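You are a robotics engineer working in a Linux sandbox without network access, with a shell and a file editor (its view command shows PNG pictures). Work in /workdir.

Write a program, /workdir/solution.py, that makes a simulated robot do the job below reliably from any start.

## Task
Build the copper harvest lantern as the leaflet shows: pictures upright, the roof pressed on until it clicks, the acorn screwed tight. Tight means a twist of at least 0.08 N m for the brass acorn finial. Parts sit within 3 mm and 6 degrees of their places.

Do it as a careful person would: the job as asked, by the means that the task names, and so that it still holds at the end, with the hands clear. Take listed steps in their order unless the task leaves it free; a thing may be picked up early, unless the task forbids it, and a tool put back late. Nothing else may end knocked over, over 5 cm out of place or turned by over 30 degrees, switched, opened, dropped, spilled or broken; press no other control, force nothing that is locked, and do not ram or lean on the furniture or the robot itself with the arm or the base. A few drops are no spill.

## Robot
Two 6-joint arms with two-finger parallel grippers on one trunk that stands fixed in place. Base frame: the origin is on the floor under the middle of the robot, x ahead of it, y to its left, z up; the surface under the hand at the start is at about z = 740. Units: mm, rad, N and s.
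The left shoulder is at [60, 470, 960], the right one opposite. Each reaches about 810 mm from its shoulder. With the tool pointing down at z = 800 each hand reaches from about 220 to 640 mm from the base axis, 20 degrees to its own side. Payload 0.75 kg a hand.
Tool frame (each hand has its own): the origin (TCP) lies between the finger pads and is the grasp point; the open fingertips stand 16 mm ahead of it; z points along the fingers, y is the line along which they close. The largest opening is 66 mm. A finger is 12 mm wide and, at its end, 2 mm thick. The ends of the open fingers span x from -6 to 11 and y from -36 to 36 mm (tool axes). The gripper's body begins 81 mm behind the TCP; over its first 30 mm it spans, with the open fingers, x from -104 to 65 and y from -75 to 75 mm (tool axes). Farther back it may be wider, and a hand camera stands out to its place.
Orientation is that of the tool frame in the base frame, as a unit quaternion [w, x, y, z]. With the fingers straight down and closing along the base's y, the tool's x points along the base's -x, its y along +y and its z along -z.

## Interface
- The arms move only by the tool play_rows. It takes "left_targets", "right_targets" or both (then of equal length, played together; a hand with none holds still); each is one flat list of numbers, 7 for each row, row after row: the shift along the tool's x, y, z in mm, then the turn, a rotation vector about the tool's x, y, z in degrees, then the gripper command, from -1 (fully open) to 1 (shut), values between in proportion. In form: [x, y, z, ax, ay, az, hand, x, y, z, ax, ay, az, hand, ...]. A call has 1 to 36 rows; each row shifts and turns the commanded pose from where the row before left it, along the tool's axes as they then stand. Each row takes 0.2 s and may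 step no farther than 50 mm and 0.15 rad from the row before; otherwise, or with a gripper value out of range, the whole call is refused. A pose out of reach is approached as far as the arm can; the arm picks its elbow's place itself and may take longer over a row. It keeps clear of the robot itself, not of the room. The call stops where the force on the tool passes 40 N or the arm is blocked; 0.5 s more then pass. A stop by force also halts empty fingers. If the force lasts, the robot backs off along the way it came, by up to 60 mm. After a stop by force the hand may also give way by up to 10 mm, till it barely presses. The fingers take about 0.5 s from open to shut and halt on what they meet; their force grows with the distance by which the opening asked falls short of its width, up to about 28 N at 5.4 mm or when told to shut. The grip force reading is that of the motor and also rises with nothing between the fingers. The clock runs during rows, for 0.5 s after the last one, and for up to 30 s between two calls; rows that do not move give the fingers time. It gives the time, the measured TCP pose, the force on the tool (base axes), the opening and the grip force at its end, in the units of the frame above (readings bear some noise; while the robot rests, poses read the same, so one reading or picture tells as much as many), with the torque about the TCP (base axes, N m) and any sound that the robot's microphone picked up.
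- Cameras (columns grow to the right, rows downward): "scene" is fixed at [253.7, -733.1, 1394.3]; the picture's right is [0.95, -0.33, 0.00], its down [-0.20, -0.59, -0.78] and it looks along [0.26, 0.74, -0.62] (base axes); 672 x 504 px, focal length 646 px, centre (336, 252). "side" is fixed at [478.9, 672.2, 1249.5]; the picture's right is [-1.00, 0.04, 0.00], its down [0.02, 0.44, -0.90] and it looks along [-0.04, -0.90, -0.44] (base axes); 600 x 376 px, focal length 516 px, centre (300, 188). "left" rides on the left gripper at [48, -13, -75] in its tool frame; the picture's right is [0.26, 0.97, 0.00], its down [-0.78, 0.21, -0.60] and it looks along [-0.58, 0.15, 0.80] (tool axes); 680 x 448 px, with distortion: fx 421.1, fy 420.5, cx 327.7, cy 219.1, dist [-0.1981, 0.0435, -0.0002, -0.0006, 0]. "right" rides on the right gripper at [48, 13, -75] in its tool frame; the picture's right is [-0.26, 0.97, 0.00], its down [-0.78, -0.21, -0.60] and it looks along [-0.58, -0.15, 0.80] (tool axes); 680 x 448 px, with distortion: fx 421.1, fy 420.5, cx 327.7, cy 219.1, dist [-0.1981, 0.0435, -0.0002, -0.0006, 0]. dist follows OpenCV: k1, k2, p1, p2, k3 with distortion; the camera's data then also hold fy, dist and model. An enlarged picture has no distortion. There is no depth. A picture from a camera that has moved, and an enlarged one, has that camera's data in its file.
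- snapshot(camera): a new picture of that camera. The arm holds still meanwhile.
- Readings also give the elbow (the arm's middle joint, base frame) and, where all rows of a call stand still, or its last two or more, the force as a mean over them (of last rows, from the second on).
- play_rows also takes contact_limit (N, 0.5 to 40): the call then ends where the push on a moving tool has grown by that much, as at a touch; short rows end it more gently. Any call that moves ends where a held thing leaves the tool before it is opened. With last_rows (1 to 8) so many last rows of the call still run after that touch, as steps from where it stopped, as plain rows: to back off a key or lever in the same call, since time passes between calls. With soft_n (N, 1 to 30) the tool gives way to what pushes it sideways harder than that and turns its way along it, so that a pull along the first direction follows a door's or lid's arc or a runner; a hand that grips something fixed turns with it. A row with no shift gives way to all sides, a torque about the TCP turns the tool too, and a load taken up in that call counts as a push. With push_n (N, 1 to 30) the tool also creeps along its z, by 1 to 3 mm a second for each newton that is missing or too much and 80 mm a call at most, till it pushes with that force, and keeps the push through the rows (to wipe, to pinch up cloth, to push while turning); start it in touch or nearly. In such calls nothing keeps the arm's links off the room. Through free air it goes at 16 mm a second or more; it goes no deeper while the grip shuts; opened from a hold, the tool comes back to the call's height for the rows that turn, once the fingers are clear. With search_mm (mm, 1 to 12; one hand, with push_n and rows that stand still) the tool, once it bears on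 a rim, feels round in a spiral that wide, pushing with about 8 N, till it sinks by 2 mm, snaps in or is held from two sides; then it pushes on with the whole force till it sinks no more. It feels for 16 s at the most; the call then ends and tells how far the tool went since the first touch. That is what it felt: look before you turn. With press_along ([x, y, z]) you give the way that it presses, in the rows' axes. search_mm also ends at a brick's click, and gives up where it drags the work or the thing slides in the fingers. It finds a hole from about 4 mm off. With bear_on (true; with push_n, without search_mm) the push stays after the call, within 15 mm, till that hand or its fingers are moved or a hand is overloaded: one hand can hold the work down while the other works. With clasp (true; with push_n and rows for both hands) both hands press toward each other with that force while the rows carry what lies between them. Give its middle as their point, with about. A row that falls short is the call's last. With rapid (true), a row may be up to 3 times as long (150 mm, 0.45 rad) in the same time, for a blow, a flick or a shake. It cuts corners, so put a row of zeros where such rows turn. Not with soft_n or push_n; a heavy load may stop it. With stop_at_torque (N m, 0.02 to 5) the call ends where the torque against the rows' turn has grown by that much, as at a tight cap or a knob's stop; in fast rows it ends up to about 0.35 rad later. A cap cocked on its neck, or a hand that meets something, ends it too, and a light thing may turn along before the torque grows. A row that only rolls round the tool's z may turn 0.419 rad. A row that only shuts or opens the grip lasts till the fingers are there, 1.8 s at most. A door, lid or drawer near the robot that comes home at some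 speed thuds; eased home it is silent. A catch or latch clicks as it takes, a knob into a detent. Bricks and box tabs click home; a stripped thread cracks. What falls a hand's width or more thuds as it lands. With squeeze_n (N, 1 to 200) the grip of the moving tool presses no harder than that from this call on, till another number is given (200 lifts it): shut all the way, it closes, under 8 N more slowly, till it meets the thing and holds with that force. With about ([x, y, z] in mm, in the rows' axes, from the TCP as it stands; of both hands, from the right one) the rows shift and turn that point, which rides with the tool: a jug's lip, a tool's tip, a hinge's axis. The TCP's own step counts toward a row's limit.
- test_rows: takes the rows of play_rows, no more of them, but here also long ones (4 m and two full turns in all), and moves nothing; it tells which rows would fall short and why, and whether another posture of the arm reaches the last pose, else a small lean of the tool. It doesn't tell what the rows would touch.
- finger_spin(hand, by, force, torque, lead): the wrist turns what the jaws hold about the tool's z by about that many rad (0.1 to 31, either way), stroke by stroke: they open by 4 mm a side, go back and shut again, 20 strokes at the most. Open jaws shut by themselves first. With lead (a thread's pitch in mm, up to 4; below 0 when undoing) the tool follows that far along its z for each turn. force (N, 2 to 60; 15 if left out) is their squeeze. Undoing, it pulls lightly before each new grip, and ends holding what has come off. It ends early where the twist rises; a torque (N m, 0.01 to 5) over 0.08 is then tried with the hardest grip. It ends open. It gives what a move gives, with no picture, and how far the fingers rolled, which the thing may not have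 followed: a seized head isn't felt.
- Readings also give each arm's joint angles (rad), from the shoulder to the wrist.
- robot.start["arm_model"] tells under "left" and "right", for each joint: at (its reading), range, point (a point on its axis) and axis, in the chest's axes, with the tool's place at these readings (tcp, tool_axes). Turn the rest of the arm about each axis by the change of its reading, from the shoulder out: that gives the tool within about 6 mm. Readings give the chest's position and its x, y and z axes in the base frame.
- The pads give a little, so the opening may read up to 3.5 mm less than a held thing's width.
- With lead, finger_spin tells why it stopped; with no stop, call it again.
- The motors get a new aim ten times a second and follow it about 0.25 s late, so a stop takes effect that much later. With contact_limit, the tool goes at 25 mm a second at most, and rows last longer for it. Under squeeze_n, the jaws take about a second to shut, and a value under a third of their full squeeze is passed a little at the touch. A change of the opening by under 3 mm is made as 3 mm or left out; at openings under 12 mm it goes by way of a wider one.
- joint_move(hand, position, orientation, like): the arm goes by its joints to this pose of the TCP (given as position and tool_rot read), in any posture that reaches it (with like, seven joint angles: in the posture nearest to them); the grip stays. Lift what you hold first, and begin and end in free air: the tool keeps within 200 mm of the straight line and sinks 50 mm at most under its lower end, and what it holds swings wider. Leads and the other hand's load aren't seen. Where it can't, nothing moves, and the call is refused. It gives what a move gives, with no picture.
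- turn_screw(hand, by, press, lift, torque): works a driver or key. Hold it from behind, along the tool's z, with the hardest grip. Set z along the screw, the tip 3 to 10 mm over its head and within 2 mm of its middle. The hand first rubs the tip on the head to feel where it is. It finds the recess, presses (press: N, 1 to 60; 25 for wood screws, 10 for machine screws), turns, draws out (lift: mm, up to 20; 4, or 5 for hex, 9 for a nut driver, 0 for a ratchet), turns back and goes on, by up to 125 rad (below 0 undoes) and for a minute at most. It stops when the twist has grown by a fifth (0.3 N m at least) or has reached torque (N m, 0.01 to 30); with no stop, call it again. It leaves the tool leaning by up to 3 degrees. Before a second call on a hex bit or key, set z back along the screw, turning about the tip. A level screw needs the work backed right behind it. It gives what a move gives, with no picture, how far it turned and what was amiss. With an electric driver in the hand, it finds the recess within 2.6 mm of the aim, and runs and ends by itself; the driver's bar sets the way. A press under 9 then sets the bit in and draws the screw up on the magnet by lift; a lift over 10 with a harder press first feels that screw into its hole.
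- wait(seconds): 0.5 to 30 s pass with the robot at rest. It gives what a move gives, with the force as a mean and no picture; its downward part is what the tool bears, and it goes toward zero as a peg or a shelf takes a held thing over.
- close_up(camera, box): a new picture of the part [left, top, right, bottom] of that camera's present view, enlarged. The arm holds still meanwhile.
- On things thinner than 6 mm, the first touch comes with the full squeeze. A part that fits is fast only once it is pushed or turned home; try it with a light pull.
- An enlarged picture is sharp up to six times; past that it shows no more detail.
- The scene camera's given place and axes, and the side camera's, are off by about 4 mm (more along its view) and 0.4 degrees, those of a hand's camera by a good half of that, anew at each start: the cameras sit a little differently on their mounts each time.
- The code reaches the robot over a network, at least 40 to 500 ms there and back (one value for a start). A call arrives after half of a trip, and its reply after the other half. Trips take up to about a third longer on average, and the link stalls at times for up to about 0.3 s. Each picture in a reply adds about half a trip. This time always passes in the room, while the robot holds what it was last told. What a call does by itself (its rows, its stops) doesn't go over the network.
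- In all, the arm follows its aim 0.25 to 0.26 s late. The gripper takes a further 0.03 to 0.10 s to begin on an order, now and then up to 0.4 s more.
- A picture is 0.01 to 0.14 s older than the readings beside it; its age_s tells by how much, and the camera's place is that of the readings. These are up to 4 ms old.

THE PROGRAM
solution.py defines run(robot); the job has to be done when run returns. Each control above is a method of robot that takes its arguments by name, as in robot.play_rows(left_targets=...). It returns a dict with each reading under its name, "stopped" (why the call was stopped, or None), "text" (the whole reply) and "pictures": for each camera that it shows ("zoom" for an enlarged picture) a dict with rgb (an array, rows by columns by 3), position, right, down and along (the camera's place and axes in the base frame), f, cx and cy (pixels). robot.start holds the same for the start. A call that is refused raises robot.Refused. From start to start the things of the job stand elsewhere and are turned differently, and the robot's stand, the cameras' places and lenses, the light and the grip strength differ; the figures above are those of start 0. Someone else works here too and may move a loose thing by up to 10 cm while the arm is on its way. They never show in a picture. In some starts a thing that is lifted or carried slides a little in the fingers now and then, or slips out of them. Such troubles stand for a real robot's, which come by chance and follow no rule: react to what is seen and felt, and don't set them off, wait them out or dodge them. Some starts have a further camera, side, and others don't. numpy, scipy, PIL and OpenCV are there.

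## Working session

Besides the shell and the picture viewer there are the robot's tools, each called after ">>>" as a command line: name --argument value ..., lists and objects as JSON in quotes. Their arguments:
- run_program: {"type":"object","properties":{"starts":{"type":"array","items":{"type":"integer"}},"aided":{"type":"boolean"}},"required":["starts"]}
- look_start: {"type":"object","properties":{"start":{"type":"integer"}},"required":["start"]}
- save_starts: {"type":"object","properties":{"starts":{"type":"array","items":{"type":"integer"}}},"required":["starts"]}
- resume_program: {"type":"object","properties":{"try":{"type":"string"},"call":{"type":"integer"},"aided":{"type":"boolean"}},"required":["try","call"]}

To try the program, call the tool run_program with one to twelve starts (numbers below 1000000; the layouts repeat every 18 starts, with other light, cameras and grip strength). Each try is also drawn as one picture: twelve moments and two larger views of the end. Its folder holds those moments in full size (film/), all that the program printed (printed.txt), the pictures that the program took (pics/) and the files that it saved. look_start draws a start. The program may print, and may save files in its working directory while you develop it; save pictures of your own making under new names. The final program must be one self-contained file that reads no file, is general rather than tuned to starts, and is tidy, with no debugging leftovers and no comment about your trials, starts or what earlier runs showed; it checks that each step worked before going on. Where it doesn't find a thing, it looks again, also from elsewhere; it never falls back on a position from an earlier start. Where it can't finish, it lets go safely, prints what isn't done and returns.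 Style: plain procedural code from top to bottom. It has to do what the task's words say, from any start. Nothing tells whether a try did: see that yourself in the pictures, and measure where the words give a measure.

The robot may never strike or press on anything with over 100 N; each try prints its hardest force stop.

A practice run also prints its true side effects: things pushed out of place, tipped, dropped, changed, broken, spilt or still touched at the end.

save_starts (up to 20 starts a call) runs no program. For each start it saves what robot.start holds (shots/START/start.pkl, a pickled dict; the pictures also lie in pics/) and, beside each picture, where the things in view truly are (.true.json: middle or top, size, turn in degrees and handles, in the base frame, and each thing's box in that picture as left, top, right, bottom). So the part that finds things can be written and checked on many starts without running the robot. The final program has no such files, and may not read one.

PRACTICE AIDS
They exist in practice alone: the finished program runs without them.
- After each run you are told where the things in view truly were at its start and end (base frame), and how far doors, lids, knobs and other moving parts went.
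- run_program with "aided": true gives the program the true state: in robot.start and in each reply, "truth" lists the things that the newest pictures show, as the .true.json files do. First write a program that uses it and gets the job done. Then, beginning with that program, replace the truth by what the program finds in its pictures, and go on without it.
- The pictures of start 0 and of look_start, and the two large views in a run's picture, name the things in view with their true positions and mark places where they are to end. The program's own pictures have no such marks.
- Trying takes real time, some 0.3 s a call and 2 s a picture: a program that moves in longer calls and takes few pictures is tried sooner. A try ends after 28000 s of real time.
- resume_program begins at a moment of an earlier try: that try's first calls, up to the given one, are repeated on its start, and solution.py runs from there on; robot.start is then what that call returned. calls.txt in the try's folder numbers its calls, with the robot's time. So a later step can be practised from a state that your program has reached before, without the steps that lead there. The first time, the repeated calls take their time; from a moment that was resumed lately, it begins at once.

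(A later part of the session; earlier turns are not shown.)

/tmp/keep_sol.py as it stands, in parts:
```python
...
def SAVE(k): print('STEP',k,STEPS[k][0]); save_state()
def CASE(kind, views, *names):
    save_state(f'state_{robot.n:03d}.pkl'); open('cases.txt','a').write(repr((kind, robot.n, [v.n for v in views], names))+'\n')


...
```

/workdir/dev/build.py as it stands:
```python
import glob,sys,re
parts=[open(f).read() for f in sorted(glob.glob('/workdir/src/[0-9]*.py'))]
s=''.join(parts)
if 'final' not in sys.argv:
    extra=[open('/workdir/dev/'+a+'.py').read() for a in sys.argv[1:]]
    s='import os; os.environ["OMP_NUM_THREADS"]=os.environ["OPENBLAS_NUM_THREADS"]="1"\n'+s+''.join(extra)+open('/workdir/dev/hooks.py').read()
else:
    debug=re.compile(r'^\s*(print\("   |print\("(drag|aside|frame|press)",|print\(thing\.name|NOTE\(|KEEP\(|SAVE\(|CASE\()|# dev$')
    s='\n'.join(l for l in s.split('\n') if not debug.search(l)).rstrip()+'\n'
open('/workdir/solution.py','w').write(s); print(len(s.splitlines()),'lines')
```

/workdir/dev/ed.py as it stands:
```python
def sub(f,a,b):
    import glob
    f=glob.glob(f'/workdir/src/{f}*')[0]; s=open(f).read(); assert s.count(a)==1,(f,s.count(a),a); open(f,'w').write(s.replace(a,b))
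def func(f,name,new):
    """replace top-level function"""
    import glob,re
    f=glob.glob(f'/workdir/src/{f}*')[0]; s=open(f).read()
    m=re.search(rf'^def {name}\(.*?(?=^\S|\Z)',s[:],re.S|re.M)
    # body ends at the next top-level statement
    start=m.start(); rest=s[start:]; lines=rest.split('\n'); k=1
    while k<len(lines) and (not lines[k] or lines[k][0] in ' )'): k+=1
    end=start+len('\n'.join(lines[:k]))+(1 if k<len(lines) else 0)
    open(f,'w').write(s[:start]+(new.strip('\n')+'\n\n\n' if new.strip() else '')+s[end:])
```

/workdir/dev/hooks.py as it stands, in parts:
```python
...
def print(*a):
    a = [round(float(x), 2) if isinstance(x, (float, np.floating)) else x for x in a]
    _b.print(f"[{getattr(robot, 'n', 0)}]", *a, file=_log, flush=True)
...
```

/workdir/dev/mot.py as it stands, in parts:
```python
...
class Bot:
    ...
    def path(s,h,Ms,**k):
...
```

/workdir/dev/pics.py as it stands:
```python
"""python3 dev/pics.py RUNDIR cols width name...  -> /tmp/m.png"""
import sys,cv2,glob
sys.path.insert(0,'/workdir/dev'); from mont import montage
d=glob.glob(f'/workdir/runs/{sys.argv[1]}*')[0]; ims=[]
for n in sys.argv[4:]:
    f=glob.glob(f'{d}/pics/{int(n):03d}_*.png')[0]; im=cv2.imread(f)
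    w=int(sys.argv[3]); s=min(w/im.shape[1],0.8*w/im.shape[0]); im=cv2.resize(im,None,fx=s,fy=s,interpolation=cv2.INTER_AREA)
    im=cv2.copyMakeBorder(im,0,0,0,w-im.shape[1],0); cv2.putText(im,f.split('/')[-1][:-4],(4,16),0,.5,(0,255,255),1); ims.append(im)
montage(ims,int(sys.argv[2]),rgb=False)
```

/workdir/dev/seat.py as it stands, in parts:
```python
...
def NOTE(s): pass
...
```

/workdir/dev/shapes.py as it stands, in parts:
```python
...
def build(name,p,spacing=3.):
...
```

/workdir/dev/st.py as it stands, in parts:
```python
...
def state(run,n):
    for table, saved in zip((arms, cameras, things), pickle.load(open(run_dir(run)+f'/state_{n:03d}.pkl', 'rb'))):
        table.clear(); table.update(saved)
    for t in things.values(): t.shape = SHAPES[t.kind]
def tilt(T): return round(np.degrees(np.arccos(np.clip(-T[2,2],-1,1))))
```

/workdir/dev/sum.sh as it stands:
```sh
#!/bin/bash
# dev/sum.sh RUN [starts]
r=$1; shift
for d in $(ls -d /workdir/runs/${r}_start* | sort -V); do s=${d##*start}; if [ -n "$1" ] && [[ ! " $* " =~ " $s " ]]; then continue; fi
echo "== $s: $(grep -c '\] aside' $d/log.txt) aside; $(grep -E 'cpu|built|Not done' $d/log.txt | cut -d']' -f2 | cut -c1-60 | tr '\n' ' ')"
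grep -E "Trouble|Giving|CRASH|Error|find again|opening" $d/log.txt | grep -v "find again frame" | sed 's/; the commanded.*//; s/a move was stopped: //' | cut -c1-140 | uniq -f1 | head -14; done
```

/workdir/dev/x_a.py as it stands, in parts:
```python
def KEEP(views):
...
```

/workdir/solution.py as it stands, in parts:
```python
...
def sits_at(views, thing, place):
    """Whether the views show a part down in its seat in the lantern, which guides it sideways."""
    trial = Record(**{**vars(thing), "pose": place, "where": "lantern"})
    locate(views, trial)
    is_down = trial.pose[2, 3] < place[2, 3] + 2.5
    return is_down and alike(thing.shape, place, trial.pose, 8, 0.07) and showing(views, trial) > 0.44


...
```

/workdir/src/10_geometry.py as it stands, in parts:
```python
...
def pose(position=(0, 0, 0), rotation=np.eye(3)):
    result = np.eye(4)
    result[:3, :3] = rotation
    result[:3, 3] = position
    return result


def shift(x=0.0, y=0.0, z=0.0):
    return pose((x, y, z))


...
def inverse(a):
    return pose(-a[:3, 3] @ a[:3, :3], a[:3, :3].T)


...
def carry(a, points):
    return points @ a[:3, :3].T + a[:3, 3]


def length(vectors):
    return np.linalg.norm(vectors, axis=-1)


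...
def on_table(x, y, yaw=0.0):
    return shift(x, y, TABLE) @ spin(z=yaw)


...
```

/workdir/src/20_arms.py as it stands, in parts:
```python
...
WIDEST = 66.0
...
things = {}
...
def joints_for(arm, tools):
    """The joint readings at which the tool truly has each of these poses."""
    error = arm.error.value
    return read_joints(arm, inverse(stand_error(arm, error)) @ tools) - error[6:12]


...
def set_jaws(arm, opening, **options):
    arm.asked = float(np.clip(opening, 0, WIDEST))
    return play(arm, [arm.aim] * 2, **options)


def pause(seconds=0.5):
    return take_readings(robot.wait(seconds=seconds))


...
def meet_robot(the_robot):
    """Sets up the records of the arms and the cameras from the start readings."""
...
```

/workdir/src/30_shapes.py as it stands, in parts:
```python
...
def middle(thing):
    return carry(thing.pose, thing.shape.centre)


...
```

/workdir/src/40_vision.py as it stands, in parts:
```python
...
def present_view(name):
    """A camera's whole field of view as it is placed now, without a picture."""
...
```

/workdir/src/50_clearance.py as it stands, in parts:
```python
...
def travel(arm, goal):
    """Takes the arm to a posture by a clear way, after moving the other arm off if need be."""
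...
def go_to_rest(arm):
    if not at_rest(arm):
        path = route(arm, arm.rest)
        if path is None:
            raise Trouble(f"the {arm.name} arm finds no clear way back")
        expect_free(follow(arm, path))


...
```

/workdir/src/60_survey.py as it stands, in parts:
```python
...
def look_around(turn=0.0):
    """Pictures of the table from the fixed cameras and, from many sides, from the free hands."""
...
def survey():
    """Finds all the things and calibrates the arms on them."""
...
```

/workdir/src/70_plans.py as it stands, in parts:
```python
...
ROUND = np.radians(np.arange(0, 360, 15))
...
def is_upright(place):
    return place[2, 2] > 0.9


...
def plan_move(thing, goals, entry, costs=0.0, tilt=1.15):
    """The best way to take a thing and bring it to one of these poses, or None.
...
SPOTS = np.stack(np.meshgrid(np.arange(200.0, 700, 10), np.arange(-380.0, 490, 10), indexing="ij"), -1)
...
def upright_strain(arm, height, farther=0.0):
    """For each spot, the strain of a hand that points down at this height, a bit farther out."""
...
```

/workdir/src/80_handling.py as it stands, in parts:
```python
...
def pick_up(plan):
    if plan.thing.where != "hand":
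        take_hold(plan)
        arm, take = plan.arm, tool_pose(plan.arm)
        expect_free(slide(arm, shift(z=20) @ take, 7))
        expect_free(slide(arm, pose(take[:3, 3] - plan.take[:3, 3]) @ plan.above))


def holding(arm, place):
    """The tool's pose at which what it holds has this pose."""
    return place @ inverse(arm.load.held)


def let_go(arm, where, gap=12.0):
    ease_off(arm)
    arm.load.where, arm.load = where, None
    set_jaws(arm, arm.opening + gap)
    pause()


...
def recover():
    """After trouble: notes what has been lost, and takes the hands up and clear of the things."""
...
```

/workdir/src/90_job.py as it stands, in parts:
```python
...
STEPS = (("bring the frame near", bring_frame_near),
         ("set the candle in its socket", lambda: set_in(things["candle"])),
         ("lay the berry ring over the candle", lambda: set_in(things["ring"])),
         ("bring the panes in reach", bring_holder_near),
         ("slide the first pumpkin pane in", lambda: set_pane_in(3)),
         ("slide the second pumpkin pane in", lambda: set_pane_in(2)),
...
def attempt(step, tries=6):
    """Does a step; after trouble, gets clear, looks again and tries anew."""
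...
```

View /workdir/runs/034_start105/film.png

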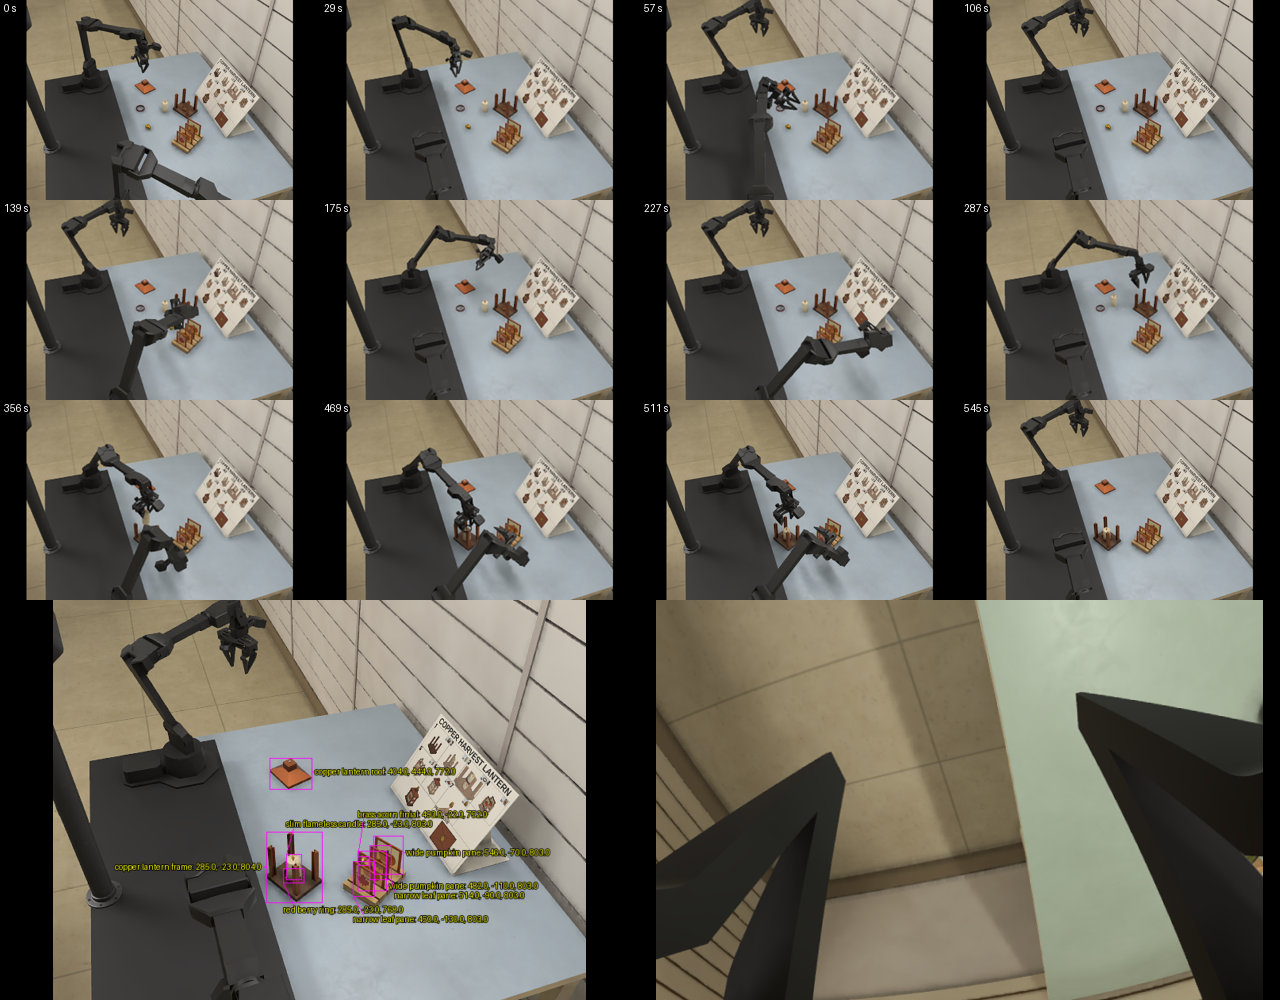

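```bash
cd /workdir
python3 dev/build.py keep; cat dev/mk.sh; cat dev/rp.py; cat dev/case.py; sed -n 60,120p dev/sym.py
```

```text
2338 lines
#!/bin/bash
# dev/mk.sh "'029_start25',545,10"  -> solution.py that resumes
echo "ARGS=($1)" > /workdir/dev/x_args.py; python3 /workdir/dev/build.py keep x_c x_args
"""offline replay helpers"""
import os; os.environ["OMP_NUM_THREADS"]=os.environ["OPENBLAS_NUM_THREADS"]="1"
import glob,pickle,sys,time,json
for f in sorted(glob.glob('/workdir/src/[0-9]*.py')): exec(compile(open(f).read(),f,'exec'))
cv2.setNumThreads(1)
np.set_printoptions(precision=2,suppress=True,linewidth=200)
from mont import montage
from kin import truth
class End(Exception): pass
def run_dir(d): return d if '/' in d else sorted(glob.glob(f'/workdir/runs/{d}*'))[0]
def load_pic(f): return {**json.load(open(f[:-3]+'json')),'rgb':cv2.imread(f)[...,::-1].copy()}
def load_tape(d):
    d=run_dir(d); f=open(d+'/tape.pkl','rb'); out=[]
    while True:
        try: out.append(pickle.load(f))
        except Exception: break
    files=sorted(glob.glob(d+'/pics/*.png'),key=lambda f:int(os.path.basename(f).split('_')[0]))
    for _,_,reply in out:
        for k,p in reply.get('pictures',{}).items():
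            f=next((f for f in files if k in os.path.basename(f)),None)
            if f: files.remove(f)
            p['file']=f
    return out
def decode(reply):
    if 'pictures' in reply: reply={**reply,'pictures':{k:{**p,'rgb':cv2.imread(p['file'])[...,::-1].copy()} for k,p in reply['pictures'].items()}}
    return reply
def old_survey(st):
    d=f'/workdir/runs/01{2+(st>8)}_start{st}'
    meet_robot(Record(start=pickle.load(open(f'/workdir/shots/{st}/start.pkl','rb'))))
    fs=[f for f in sorted(glob.glob(d+'/pics/*.png')) if '/000_' not in f]
    vs=[make_view(f.split('_')[-1][:-4],load_pic(f)) for f in fs]
    return [v for v in vs if v.camera.name not in arms],[v for v in vs if v.camera.name in arms]
class Replay:
    replay=True
    class Refused(Exception): pass
    def __init__(s,d,stop=None): s.t=load_tape(d); s.n=0; s.start=decode(s.t[0][2]); s.stop=stop
    def __getattr__(s,name):
        def call(**kw):
            s.n+=1
            if s.n>=len(s.t) or s.n==s.stop: raise End('end of tape')
            nm,k,reply=s.t[s.n]
            if nm!=name: raise End(f'call {s.n}: tape has {nm}, asked {name}')
            if 'refused' in reply: raise s.Refused(reply['refused'])
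            return decode(reply)
        return call
def draw(view,shown=None,scale=1):
    im=cv2.resize((view.rgb-12).clip(0,255).astype(np.uint8),None,fx=scale,fy=scale,interpolation=cv2.INTER_CUBIC)
    for t in (things.values() if shown is None else shown):
        o=outline(view,t)
        for u,k in zip(pixels(view,carry(t.pose,o.points)),o.outer): cv2.circle(im,tuple(np.round(((u+.5)*scale-.5)*8).astype(int)),5,(0,255,0) if k else (0,255,255),-1,cv2.LINE_AA,3)
    return im
"""python3 dev/case.py RUN [n...] re-measures saved cases with the present src"""
import sys; sys.path.insert(0,'/workdir/dev')
import rp; from st import *
G=rp.__dict__
G.update(DEG=np.array([1,1,1,57.3,57.3,57.3]),CASE=lambda *a:None,KEEP=lambda v:None,NOTE=lambda s:_n.append(s),NOTES=lambda:(' | '.join(_n),_n.clear())[0])
_n=[]
def P(*a): print(*[round(float(x),2) if isinstance(x,(float,np.floating)) else x for x in a])
G['print']=P
def cases(run): return [eval(l) for l in open(run_dir(run)+'/cases.txt')]
_t={}
def open_case(run,c):
    if run not in _t: _t[run]=load_tape(run)
    state(run,c[1]); views=[]
    for n in c[2]:
        name,kw,reply=_t[run][n]; views.append(make_view(kw['camera'],list(decode(reply)['pictures'].values())[0]))
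    return views
def redo(run,c,show=False):
    views=open_case(run,c); t=time.time(); print(c[1],end=' ')
    try:
        if c[0]=='load': measure_load(arms[c[3][0]],views,things.get(c[3][1]))
        else:
            th=things[c[3][1]]; b=th.pose; locate(views,th); P('look',th.name,between(b,th.pose)*G['DEG'],agreement(views,[th]),support(views,th),G['NOTES']())
    except Trouble as e: print('TROUBLE',e)
    return views
if __name__=='__main__':
    want=[int(a) for a in sys.argv[2:]]; ims=[]
    for c in cases(sys.argv[1]):
        if not want or c[1] in want:
            vs=redo(sys.argv[1],c)
            if want: ims+=[draw(v) for v in vs]
    if ims: montage(ims)
_drag=drag
def f_drag(plan,base): S.base=base; _drag(plan,base)
def f_stroke(arm,acorn):
    roll(arm,STROKE_END-arm.side*arm.q[5]); acorn.twists+=[0]; return len(acorn.twists)>1
def f_view(name):
    p=G['START']['pictures'][name]; return Record(pose=picture_pose(p),focal=np.array([p['f']]*2),centre=np.array([p['cx'],p['cy']]),size=np.array(p['rgb'].shape[1::-1]))
def f_regain(arm): arm.adrift=False
G.update(present_view=f_view,play=f_play,shut_on=f_shut,look_at=f_look,pick_up=f_pick,check_table=f_check,drag=f_drag,stroke=f_stroke,regain_aim=f_regain,pause=nop,sag=lambda a,q:0*q,
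  measure_load=nop,views_of=lambda *a:[],refit=nop,locate=nop,sits_at=lambda *a:True,snapshot=nop,find_again=nop,best_views=lambda *a:[],extra_twist=lambda *a:0)
_meet=meet_robot
def setup(st):
    G['START']=pickle.load(open(f'/workdir/shots/{st}/start.pkl','rb')); _meet(Record(start=G['START'],Refused=Refused)); k={'wide':0,'narrow':0}
    T,E=pickle.load(open(f'/workdir/dev/lay/lay{st}.pkl','rb'))
    for n,(k,p,w) in T.items(): things[n]=new_thing(n,k,p,w)
    for n,e in E.items(): cameras[n].error.value=e
    things['holder'].home=things['holder'].pose
    for a in arms.values(): a.rest=choose_rest(a); a.q=a.rest.copy(); a.friction=0*a.friction; a.aim=links(a,a.q)[2]; a.adrift=False
G['FRICTION']=0*FRICTION
def one(seed):
    out.clear(); S.low=[]; S.n=0; S.target=S.base=None; S.r=np.random.default_rng(seed); S.moves=S.slips=int(seed>=18); t0=time.time(); S.checks=0; S.shove=S.r.integers(2,12) if seed>=180 else -1; S.whom='holder' if seed>=360 else 'frame'
    if seed>=180: S.moves=S.slips=0
    G['survey']=lambda:setup(seed%18); G['meet_robot']=nop
    G['robot']=Record(Refused=Refused)
    try: run(None)
    except Exception as e:
        import traceback; out.append('CRASH '+traceback.format_exc()[-600:])
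    h=things['holder']; off=length((h.pose-h.home)[:2,3])
    bad=[l for l in out if l.startswith(('Trouble','CRASH')) and '(' not in l[:10]]
    print(seed,seed%18,'ok  ' if out[-1].endswith('built.') else 'FAIL',f'{time.time()-t0:.0f}s',things['frame'].pose[:2,3].round(),'aside',sum(l.startswith('aside') for l in out),f'holder off {off:.0f}' if off>20 else '',*dict.fromkeys(bad),*dict.fromkeys(S.low),flush=True)
    if 'v' in sys.argv: print('\n'.join(l[:170] for l in out if not l.startswith(' ')))
if __name__=='__main__':
    for seed in (range(int(sys.argv[1]),int(sys.argv[2])+1) if sys.argv[1].isdigit() else eval(sys.argv[1])): one(seed)
```

>>> run_program --starts '[101,103,105,108,114]'

```text
start 101: the program ran to its end; ended at 1545 s after 869 calls; force stops 0; side effects: none; picture: runs/035_start101/film.png
truly, at the start (base frame, mm): copper lantern frame middle [417.0, 94.0, 804.0], turned -7.0 degrees; slim flameless candle middle [439.0, 196.0, 787.0], turned -61.0 degrees; red berry ring middle [552.0, 71.0, 746.0], turned 139.0 degrees; wide pumpkin pane middle [563.0, -113.0, 803.0], turned -93.0 degrees; wide pumpkin pane middle [487.0, -109.0, 803.0], turned -93.0 degrees; narrow leaf pane middle [525.0, -111.0, 803.0], turned -93.0 degrees; narrow leaf pane middle [449.0, -106.0, 803.0], turned -93.0 degrees; copper lantern roof middle [615.0, 299.0, 772.0], turned -79.0 degrees; brass acorn finial middle [306.0, 149.0, 752.0], turned 177.0 degrees; pane holder middle [508.0, -110.0, 752.0], turned -93.0 degrees
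truly, at the end (base frame, mm): copper lantern frame middle [296.0, -26.0, 804.0], turned -9.0 degrees; slim flameless candle middle [296.0, -26.0, 803.0], turned -67.0 degrees; red berry ring middle [296.0, -26.0, 768.0], turned 50.0 degrees; wide pumpkin pane middle [291.0, -62.0, 811.0], turned 171.0 degrees; wide pumpkin pane middle [302.0, 9.0, 811.0], turned 171.0 degrees; narrow leaf pane middle [249.0, -18.0, 811.0], turned 81.0 degrees; narrow leaf pane middle [343.0, -34.0, 811.0], turned 81.0 degrees; copper lantern roof middle [296.0, -26.0, 894.0], turned 171.0 degrees; brass acorn finial middle [296.0, -26.0, 936.0], turned 171.0 degrees

start 103: the program ran to its end; ended at 1366 s after 815 calls; force stops 0; side effects: none; picture: runs/035_start103/film.png
truly, at the start (base frame, mm): copper lantern frame middle [563.0, 38.0, 804.0], turned -13.0 degrees; slim flameless candle middle [284.0, 20.0, 787.0], turned -95.0 degrees; red berry ring middle [432.0, 227.0, 746.0], turned 146.0 degrees; wide pumpkin pane middle [471.0, -188.0, 803.0], turned -79.0 degrees; wide pumpkin pane middle [397.0, -203.0, 803.0], turned -79.0 degrees; narrow leaf pane middle [434.0, -195.0, 803.0], turned -79.0 degrees; narrow leaf pane middle [359.0, -210.0, 803.0], turned -79.0 degrees; copper lantern roof middle [589.0, 267.0, 772.0], turned -148.0 degrees; brass acorn finial middle [390.0, 94.0, 752.0], turned 94.0 degrees; pane holder middle [417.0, -198.0, 752.0], turned -79.0 degrees
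truly, at the end (base frame, mm): copper lantern frame middle [289.0, -20.0, 804.0], turned -18.0 degrees; slim flameless candle middle [289.0, -20.0, 803.0], turned 69.0 degrees; red berry ring middle [289.0, -20.0, 768.0], turned -94.0 degrees; wide pumpkin pane middle [278.0, -54.0, 811.0], turned 162.0 degrees; wide pumpkin pane middle [301.0, 14.0, 811.0], turned -18.0 degrees; narrow leaf pane middle [244.0, -5.0, 811.0], turned 72.0 degrees; narrow leaf pane middle [335.0, -35.0, 811.0], turned 72.0 degrees; copper lantern roof middle [289.0, -20.0, 894.0], turned 162.0 degrees; brass acorn finial middle [289.0, -20.0, 936.0], turned -137.0 degrees

start 105: the program ran to its end; ended at 1320 s after 832 calls; force stops 0; side effects: none; picture: runs/035_start105/film.png
truly, at the start (base frame, mm): copper lantern frame middle [583.0, 141.0, 804.0], turned -63.0 degrees; slim flameless candle middle [460.0, 178.0, 787.0], turned -43.0 degrees; red berry ring middle [315.0, 242.0, 746.0], turned -48.0 degrees; wide pumpkin pane middle [546.0, -70.0, 803.0], turned -58.0 degrees; wide pumpkin pane middle [482.0, -110.0, 803.0], turned -58.0 degrees; narrow leaf pane middle [514.0, -90.0, 803.0], turned -58.0 degrees; narrow leaf pane middle [450.0, -130.0, 803.0], turned -58.0 degrees; copper lantern roof middle [404.0, 444.0, 772.0], turned 108.0 degrees; brass acorn finial middle [319.0, 63.0, 752.0], turned -121.0 degrees; large orange stacking pumpkin middle [530.0, -1000.0, 762.0], turned -90.0 degrees
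truly, at the end (base frame, mm): copper lantern frame middle [281.0, -22.0, 804.0], turned -68.0 degrees; slim flameless candle middle [281.0, -22.0, 803.0], turned -120.0 degrees; red berry ring middle [281.0, -23.0, 768.0], turned -31.0 degrees; wide pumpkin pane middle [247.0, -35.0, 811.0], turned 112.0 degrees; wide pumpkin pane middle [314.0, -8.0, 811.0], turned -68.0 degrees; narrow leaf pane middle [299.0, -67.0, 811.0], turned 22.0 degrees; narrow leaf pane middle [263.0, 23.0, 811.0], turned -158.0 degrees; copper lantern roof middle [281.0, -22.0, 894.0], turned -68.0 degrees; brass acorn finial middle [281.0, -22.0, 936.0], turned 43.0 degrees

start 108: the program ran to its end; ended at 2082 s after 1463 calls; force stops 0; side effects: none; picture: runs/035_start108/film.png
truly, at the start (base frame, mm): copper lantern frame middle [433.0, -64.0, 804.0], turned -108.0 degrees; slim flameless candle middle [303.0, -191.0, 787.0], turned 74.0 degrees; red berry ring middle [483.0, 68.0, 746.0], turned 41.0 degrees; wide pumpkin pane middle [543.0, -274.0, 803.0], turned -110.0 degrees; wide pumpkin pane middle [471.0, -248.0, 803.0], turned -110.0 degrees; narrow leaf pane middle [507.0, -261.0, 803.0], turned -110.0 degrees; narrow leaf pane middle [436.0, -234.0, 803.0], turned -110.0 degrees; copper lantern roof middle [625.0, 83.0, 772.0], turned -98.0 degrees; brass acorn finial middle [638.0, -207.0, 752.0], turned 47.0 degrees; pane holder middle [491.0, -255.0, 752.0], turned -110.0 degrees
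truly, at the end (base frame, mm): copper lantern frame middle [303.0, -43.0, 804.0], turned -109.0 degrees; slim flameless candle middle [303.0, -43.0, 803.0], turned -70.0 degrees; red berry ring middle [304.0, -43.0, 768.0], turned -64.0 degrees; wide pumpkin pane middle [269.0, -32.0, 811.0], turned 71.0 degrees; wide pumpkin pane middle [337.0, -55.0, 811.0], turned -109.0 degrees; narrow leaf pane middle [288.0, -88.0, 811.0], turned -19.0 degrees; copper lantern roof middle [303.0, -43.0, 894.0], turned -109.0 degrees; brass acorn finial middle [480.0, 95.0, 758.0], turned 14.0 degrees

start 114: the program ran to its end; ended at 1551 s after 853 calls; force stops 0; side effects: none; picture: runs/035_start114/film.png
truly, at the start (base frame, mm): copper lantern frame middle [501.0, 47.0, 804.0], turned -84.0 degrees; slim flameless candle middle [566.0, -207.0, 787.0], turned 51.0 degrees; red berry ring middle [495.0, 190.0, 746.0], turned -21.0 degrees; wide pumpkin pane middle [457.0, -183.0, 803.0], turned -77.0 degrees; wide pumpkin pane middle [383.0, -200.0, 803.0], turned -77.0 degrees; narrow leaf pane middle [420.0, -192.0, 803.0], turned -77.0 degrees; narrow leaf pane middle [346.0, -209.0, 803.0], turned -77.0 degrees; copper lantern roof middle [360.0, 67.0, 772.0], turned 82.0 degrees; brass acorn finial middle [430.0, -75.0, 752.0], turned -124.0 degrees; pane holder middle [403.0, -196.0, 752.0], turned -77.0 degrees
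truly, at the end (base frame, mm): copper lantern frame middle [285.0, -35.0, 804.0], turned -93.0 degrees; slim flameless candle middle [286.0, -35.0, 803.0], turned 97.0 degrees; red berry ring middle [285.0, -35.0, 768.0], turned -159.0 degrees; wide pumpkin pane middle [249.0, -33.0, 811.0], turned 87.0 degrees; wide pumpkin pane middle [322.0, -37.0, 811.0], turned 87.0 degrees; narrow leaf pane middle [284.0, -83.0, 811.0], turned -3.0 degrees; narrow leaf pane middle [287.0, 12.0, 811.0], turned 177.0 degrees; copper lantern roof middle [285.0, -35.0, 894.0], turned 87.0 degrees; brass acorn finial middle [285.0, -35.0, 936.0], turned -141.0 degrees
```

```bash
cd /workdir && dev/sum.sh 035; grep -E "\] (aside|acorn|frame|drag|STEP|Trouble)|anew|lantern moved" runs/035_start108/log.txt | cut -c1-150 | head -44; grep -E "\] (aside|acorn|Trouble)|anew|find again" runs/035_start103/log.txt | cut -c1-150 | head; grep -E "push|lower" runs/035_start101/log.txt | tail -8 | cut -c1-170
```

```text
== 101: 3 aside;  The lantern is built.  cpu 118 
== 103: 2 aside;  The lantern is built.  cpu 98 
== 105: 1 aside;  The lantern is built.  cpu 96 
== 108: 24 aside;  Not done: screw the acorn on tight.  cpu 218 
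[88] Trouble: the frame is not where it was.
[724] Trouble: no hand can bring the acorn to its place.
[847] Trouble: stopped in row 6 (left hand): the held thing left the tool
[884]    find again acorn 0.85 [472.13 101.46 740.45] table
[977] Trouble: stopped in row 6 (left hand): the held thing left the tool
[1014]    find again acorn 0.88 [471.8   96.66 740.48] table
[1140] Trouble: stopped in row 6 (left hand): the held thing left the tool
[1178]    find again acorn 0.87 [468.05  98.1  740.47] table
[1318] Trouble: no hand can bring the acorn to its place.
[1462] Giving up: no hand can bring the acorn to its place.
== 114: 4 aside;  The lantern is built.  cpu 113 
[517] Trouble: the acorn is not where it was.
[551]    find again acorn 0.94 [385.21 -81.42 754.33] table
[32] STEP 0 bring the frame near
[34] frame right [-0.  0. -0.] inf 1.93 [array([424.86, -62.19]), array([290., -30.])] []
[34] drag frame right [[0.0, 0.0, 0.0], [-135.0, 32.0, 0.0]] 0.6
[60] frame right [-0.  0. -0.] 1.46 1.07 [array([295.43, -33.03]), array([290., -30.])] []
[60] STEP 1 set the candle in its socket
[88] Trouble: the frame is not where it was.
[104] aside candle right 1 0 [ 290. -200.  740.] 3.34
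[120] frame right [-0.  0. -0.] inf 1.63 [array([380.74, -55.26]), array([290., -40.])] []
[120] drag frame right [[0.0, 0.0, 0.0], [-91.0, 15.0, 0.0]] 0.6
[146] frame right [-0.  0. -0.] 1.02 1.05 [array([294.17, -42.14]), array([290., -40.])] []
[213] STEP 2 lay the berry ring over the candle
[264] STEP 3 bring the panes in reach
[266] STEP 4 slide the first pumpkin pane in
[323] STEP 5 slide the second pumpkin pane in
[382] STEP 6 slide the first leaf pane in
[446] STEP 7 put the holder back
[448] STEP 8 slide the second leaf pane in
[505] STEP 9 press the roof on until it clicks
[586] STEP 10 screw the acorn on tight
[588] aside acorn right 30 30 [478.5  -94.72 754.3 ] 13.83
[608]    anew 30 [478.5  -94.72 754.3 ] 6.13
[621] aside acorn right 10 10 [478.5  -94.72 754.3 ] 7.13
[661] aside acorn right 10 10 [478.5  -94.72 754.3 ] 6.69
[691] aside acorn left 40 57 [470. 100. 740.] 18.08
[724] Trouble: no hand can bring the acorn to its place.
[729] aside acorn left 10 10 [470. 100. 740.] 4.89
[759] aside acorn left 10 10 [470. 100. 740.] 4.9
[792] aside acorn left 10 10 [470. 100. 740.] 4.91
[831] aside acorn left 10 10 [470. 100. 740.] 4.91
[847] Trouble: a move was stopped: stopped in row 6 (left hand): the held thing left the tool; the commanded pose is now the measured one.
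[884] aside acorn left 0 0 [470. 100. 740.] 4.49
[924] aside acorn left 0 0 [470. 100. 740.] 4.52
[958] aside acorn left 0 0 [470. 100. 740.] 4.41
[977] Trouble: a move was stopped: stopped in row 6 (left hand): the held thing left the tool; the commanded pose is now the measured one.
[1014] aside acorn left 0 0 [470. 100. 740.] 4.06
[1054] aside acorn left 10 10 [470. 100. 740.] 4.4
[1089] aside acorn left 0 0 [470. 100. 740.] 4.44
[1125] aside acorn left 20 20 [470. 100. 740.] 4.59
[1140] Trouble: a move was stopped: stopped in row 6 (left hand): the held thing left the tool; the commanded pose is now the measured one.
[1178] aside acorn left 0 0 [470. 100. 740.] 4.16
[1213] aside acorn left 0 0 [470. 100. 740.] 3.9
[1250] aside acorn left 10 10 [470. 100. 740.] 4.25
[1280] aside acorn left 10 10 [470. 100. 740.] 4.2
[1318] Trouble: no hand can bring the acorn to its place.
[35] aside candle left 0 0 [320. 190. 740.] 7.37
[532] aside acorn left 40 57 [380. 130. 740.] 7.94
[562] acorn left 0 3.76
[815]    find again frame 0.89 [287.13 -20.49 740.1 ] table
[444]    lower 104.5 [ -2.25  -0.12 101.68  -0.14   0.15   0.11] [-0.7 -0.8 -4.4] []
[445]    lower -3 [-0.63 -0.36  0.43  0.05  0.   -0.21] [-1.1 -1.   0.2] []
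[508]    lower -1.5 [ 0.24 -0.16  1.2  -0.14 -0.37  0.07] [0.1 1.5 0.4] []
[509]    lower -3 [ 0.52 -0.83  0.84 -0.24 -0.15 -0.03] [-0.3 -0.7  2.7] []
[526]    push 10 [-2.16 -0.83 -0.08  0.14 -1.21 -0.14] [ 1.3  4.  12.5] []
[527]    push 17 [-2.96 -0.75  0.23  0.21 -2.2  -0.15] [ 0.   1.3 18.3] []
[528]    push 24 [-3.36 -0.64  0.43  0.03 -2.73 -0.03] [-2.8 -2.  27.4] ['heard: snap']
[642]    lower 4.0 [ 0.21 -0.97  5.24 -0.03 -0.13  0.02] [ 1.2 -5.2  3.3] ['heard: snap']
```

```bash
cd /workdir && cat dev/x_c.py dev/st.py; cat > /tmp/e.py <<'EOF'
import sys; sys.path.insert(0,'/workdir/dev')
from ed import sub, func
sub('70','upright_strain(arm, height)[cell])','upright_strain(arm, height, 15)[cell])')
sub('70','''    scene = present_view("scene")
''','''    costs += sum(4 * (length(SPOTS - spot) < 60) for spot in thing.stops)
    scene = present_view("scene")
''')
sub('70','''    For each hand, some of them are in its reach. Those in the scene camera's view come first.
''','''    For each hand, some of them are in its reach. Those in the scene camera's view come first,
    and those where the thing has been put before come last.
''')
sub('30','astray=False, seat=None, home=None)','astray=False, seat=None, home=None, stops=[])')
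sub('80','''    let_go(arm, where, 16)
    thing.pose = pose(''','''    let_go(arm, where, 16)
    thing.stops.append(plan.goal[:2, 3])
    thing.pose = pose(''')
EOF
python3 /tmp/e.py; sed -i 's/    for t in things.values(): t.shape = SHAPES\[t.kind\]/    for t in things.values(): t.shape = SHAPES[t.kind]; t.stops = getattr(t, "stops", [])/' dev/hooks.py
cat > dev/x_drop.py <<'EOF'


def stage_drop(thing, r):
    """dev: takes a thing and lets it fall over or beside another"""
    for _ in range(30):
        base = things[r.choice(["frame"] * 3 + ["holder"] * 2 + ["roof"] * (thing.kind != "candle"))]
        spread = (0.15 if thing.kind == "ring" and base.kind == "frame" and r.random() < 0.5 else 1.1) * base.shape.high[:2]
        spot = carry(base.pose, np.r_[r.uniform(-1, 1, 2) * spread, 0])
        height = {"frame": 142, "holder": 135, "roof": 85}[base.kind]
        rest = [x for x in thing.shape.rests if is_upright(x) == is_upright(thing.pose)][0]
        plan = plan_move(thing, [shift(z=height) @ on_table(*spot[:2], yaw) @ rest for yaw in ROUND], 1)
        if plan is not None:
            break
    else:
        return print("no drop", thing.name)
    pick_up(plan)
    arm = plan.arm
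    travel(arm, joints_for(arm, holding(arm, plan.goal)))
    print("DROP", thing.name, "over", base.name, carry(inverse(base.pose), thing.pose[:3, 3]))
    arm.load = None
    set_jaws(arm, WIDEST)
    pause(2)
    thing.where, thing.astray, thing.lost_at = "table", True, middle(thing)
    thing.pose = thing.taken_at
    go_to_rest(arm)


def run(the_robot):
    meet_robot(the_robot)
    r = np.random.default_rng(int(os.getcwd().split("start")[-1]))
    survey()
    attempt(bring_frame_near)
    names = ["ring", "acorn", "candle"]
    if r.random() < 0.5:
        attempt(STEPS[1][1])
        names.pop()
    for name in names:
        try:
            stage_drop(things[name], r)
        except Trouble as trouble:
            print("Trouble", trouble)
            recover()
    views = look_around()
    CASE("drop", views, *[n for n in names if things[n].astray])
EOF
python3 dev/build.py keep x_drop
```

```text
def resumed(r, RUN, N, first, lost=None):
    load_state(r, RUN, N); take_readings(r.start); sounds.append('heard: snap')
    for c in cameras.values(): c.table = c.table.astype(np.float32)
    if lost:
        lose_track(things[lost])
        for a in arms.values(): lose_aim(a); a.asked = WIDEST
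    try:
        for name, step in STEPS[first:]: print('STEP', name); attempt(step)
        print('built')
    except Trouble as t: print('Giving up', t)
    leave_tidy()
def run(r): resumed(r, *ARGS)
from rp import *
def state(run,n):
    for table, saved in zip((arms, cameras, things), pickle.load(open(run_dir(run)+f'/state_{n:03d}.pkl', 'rb'))):
        table.clear(); table.update(saved)
    for t in things.values(): t.shape = SHAPES[t.kind]
def tilt(T): return round(np.degrees(np.arccos(np.clip(-T[2,2],-1,1))))
2385 lines
```

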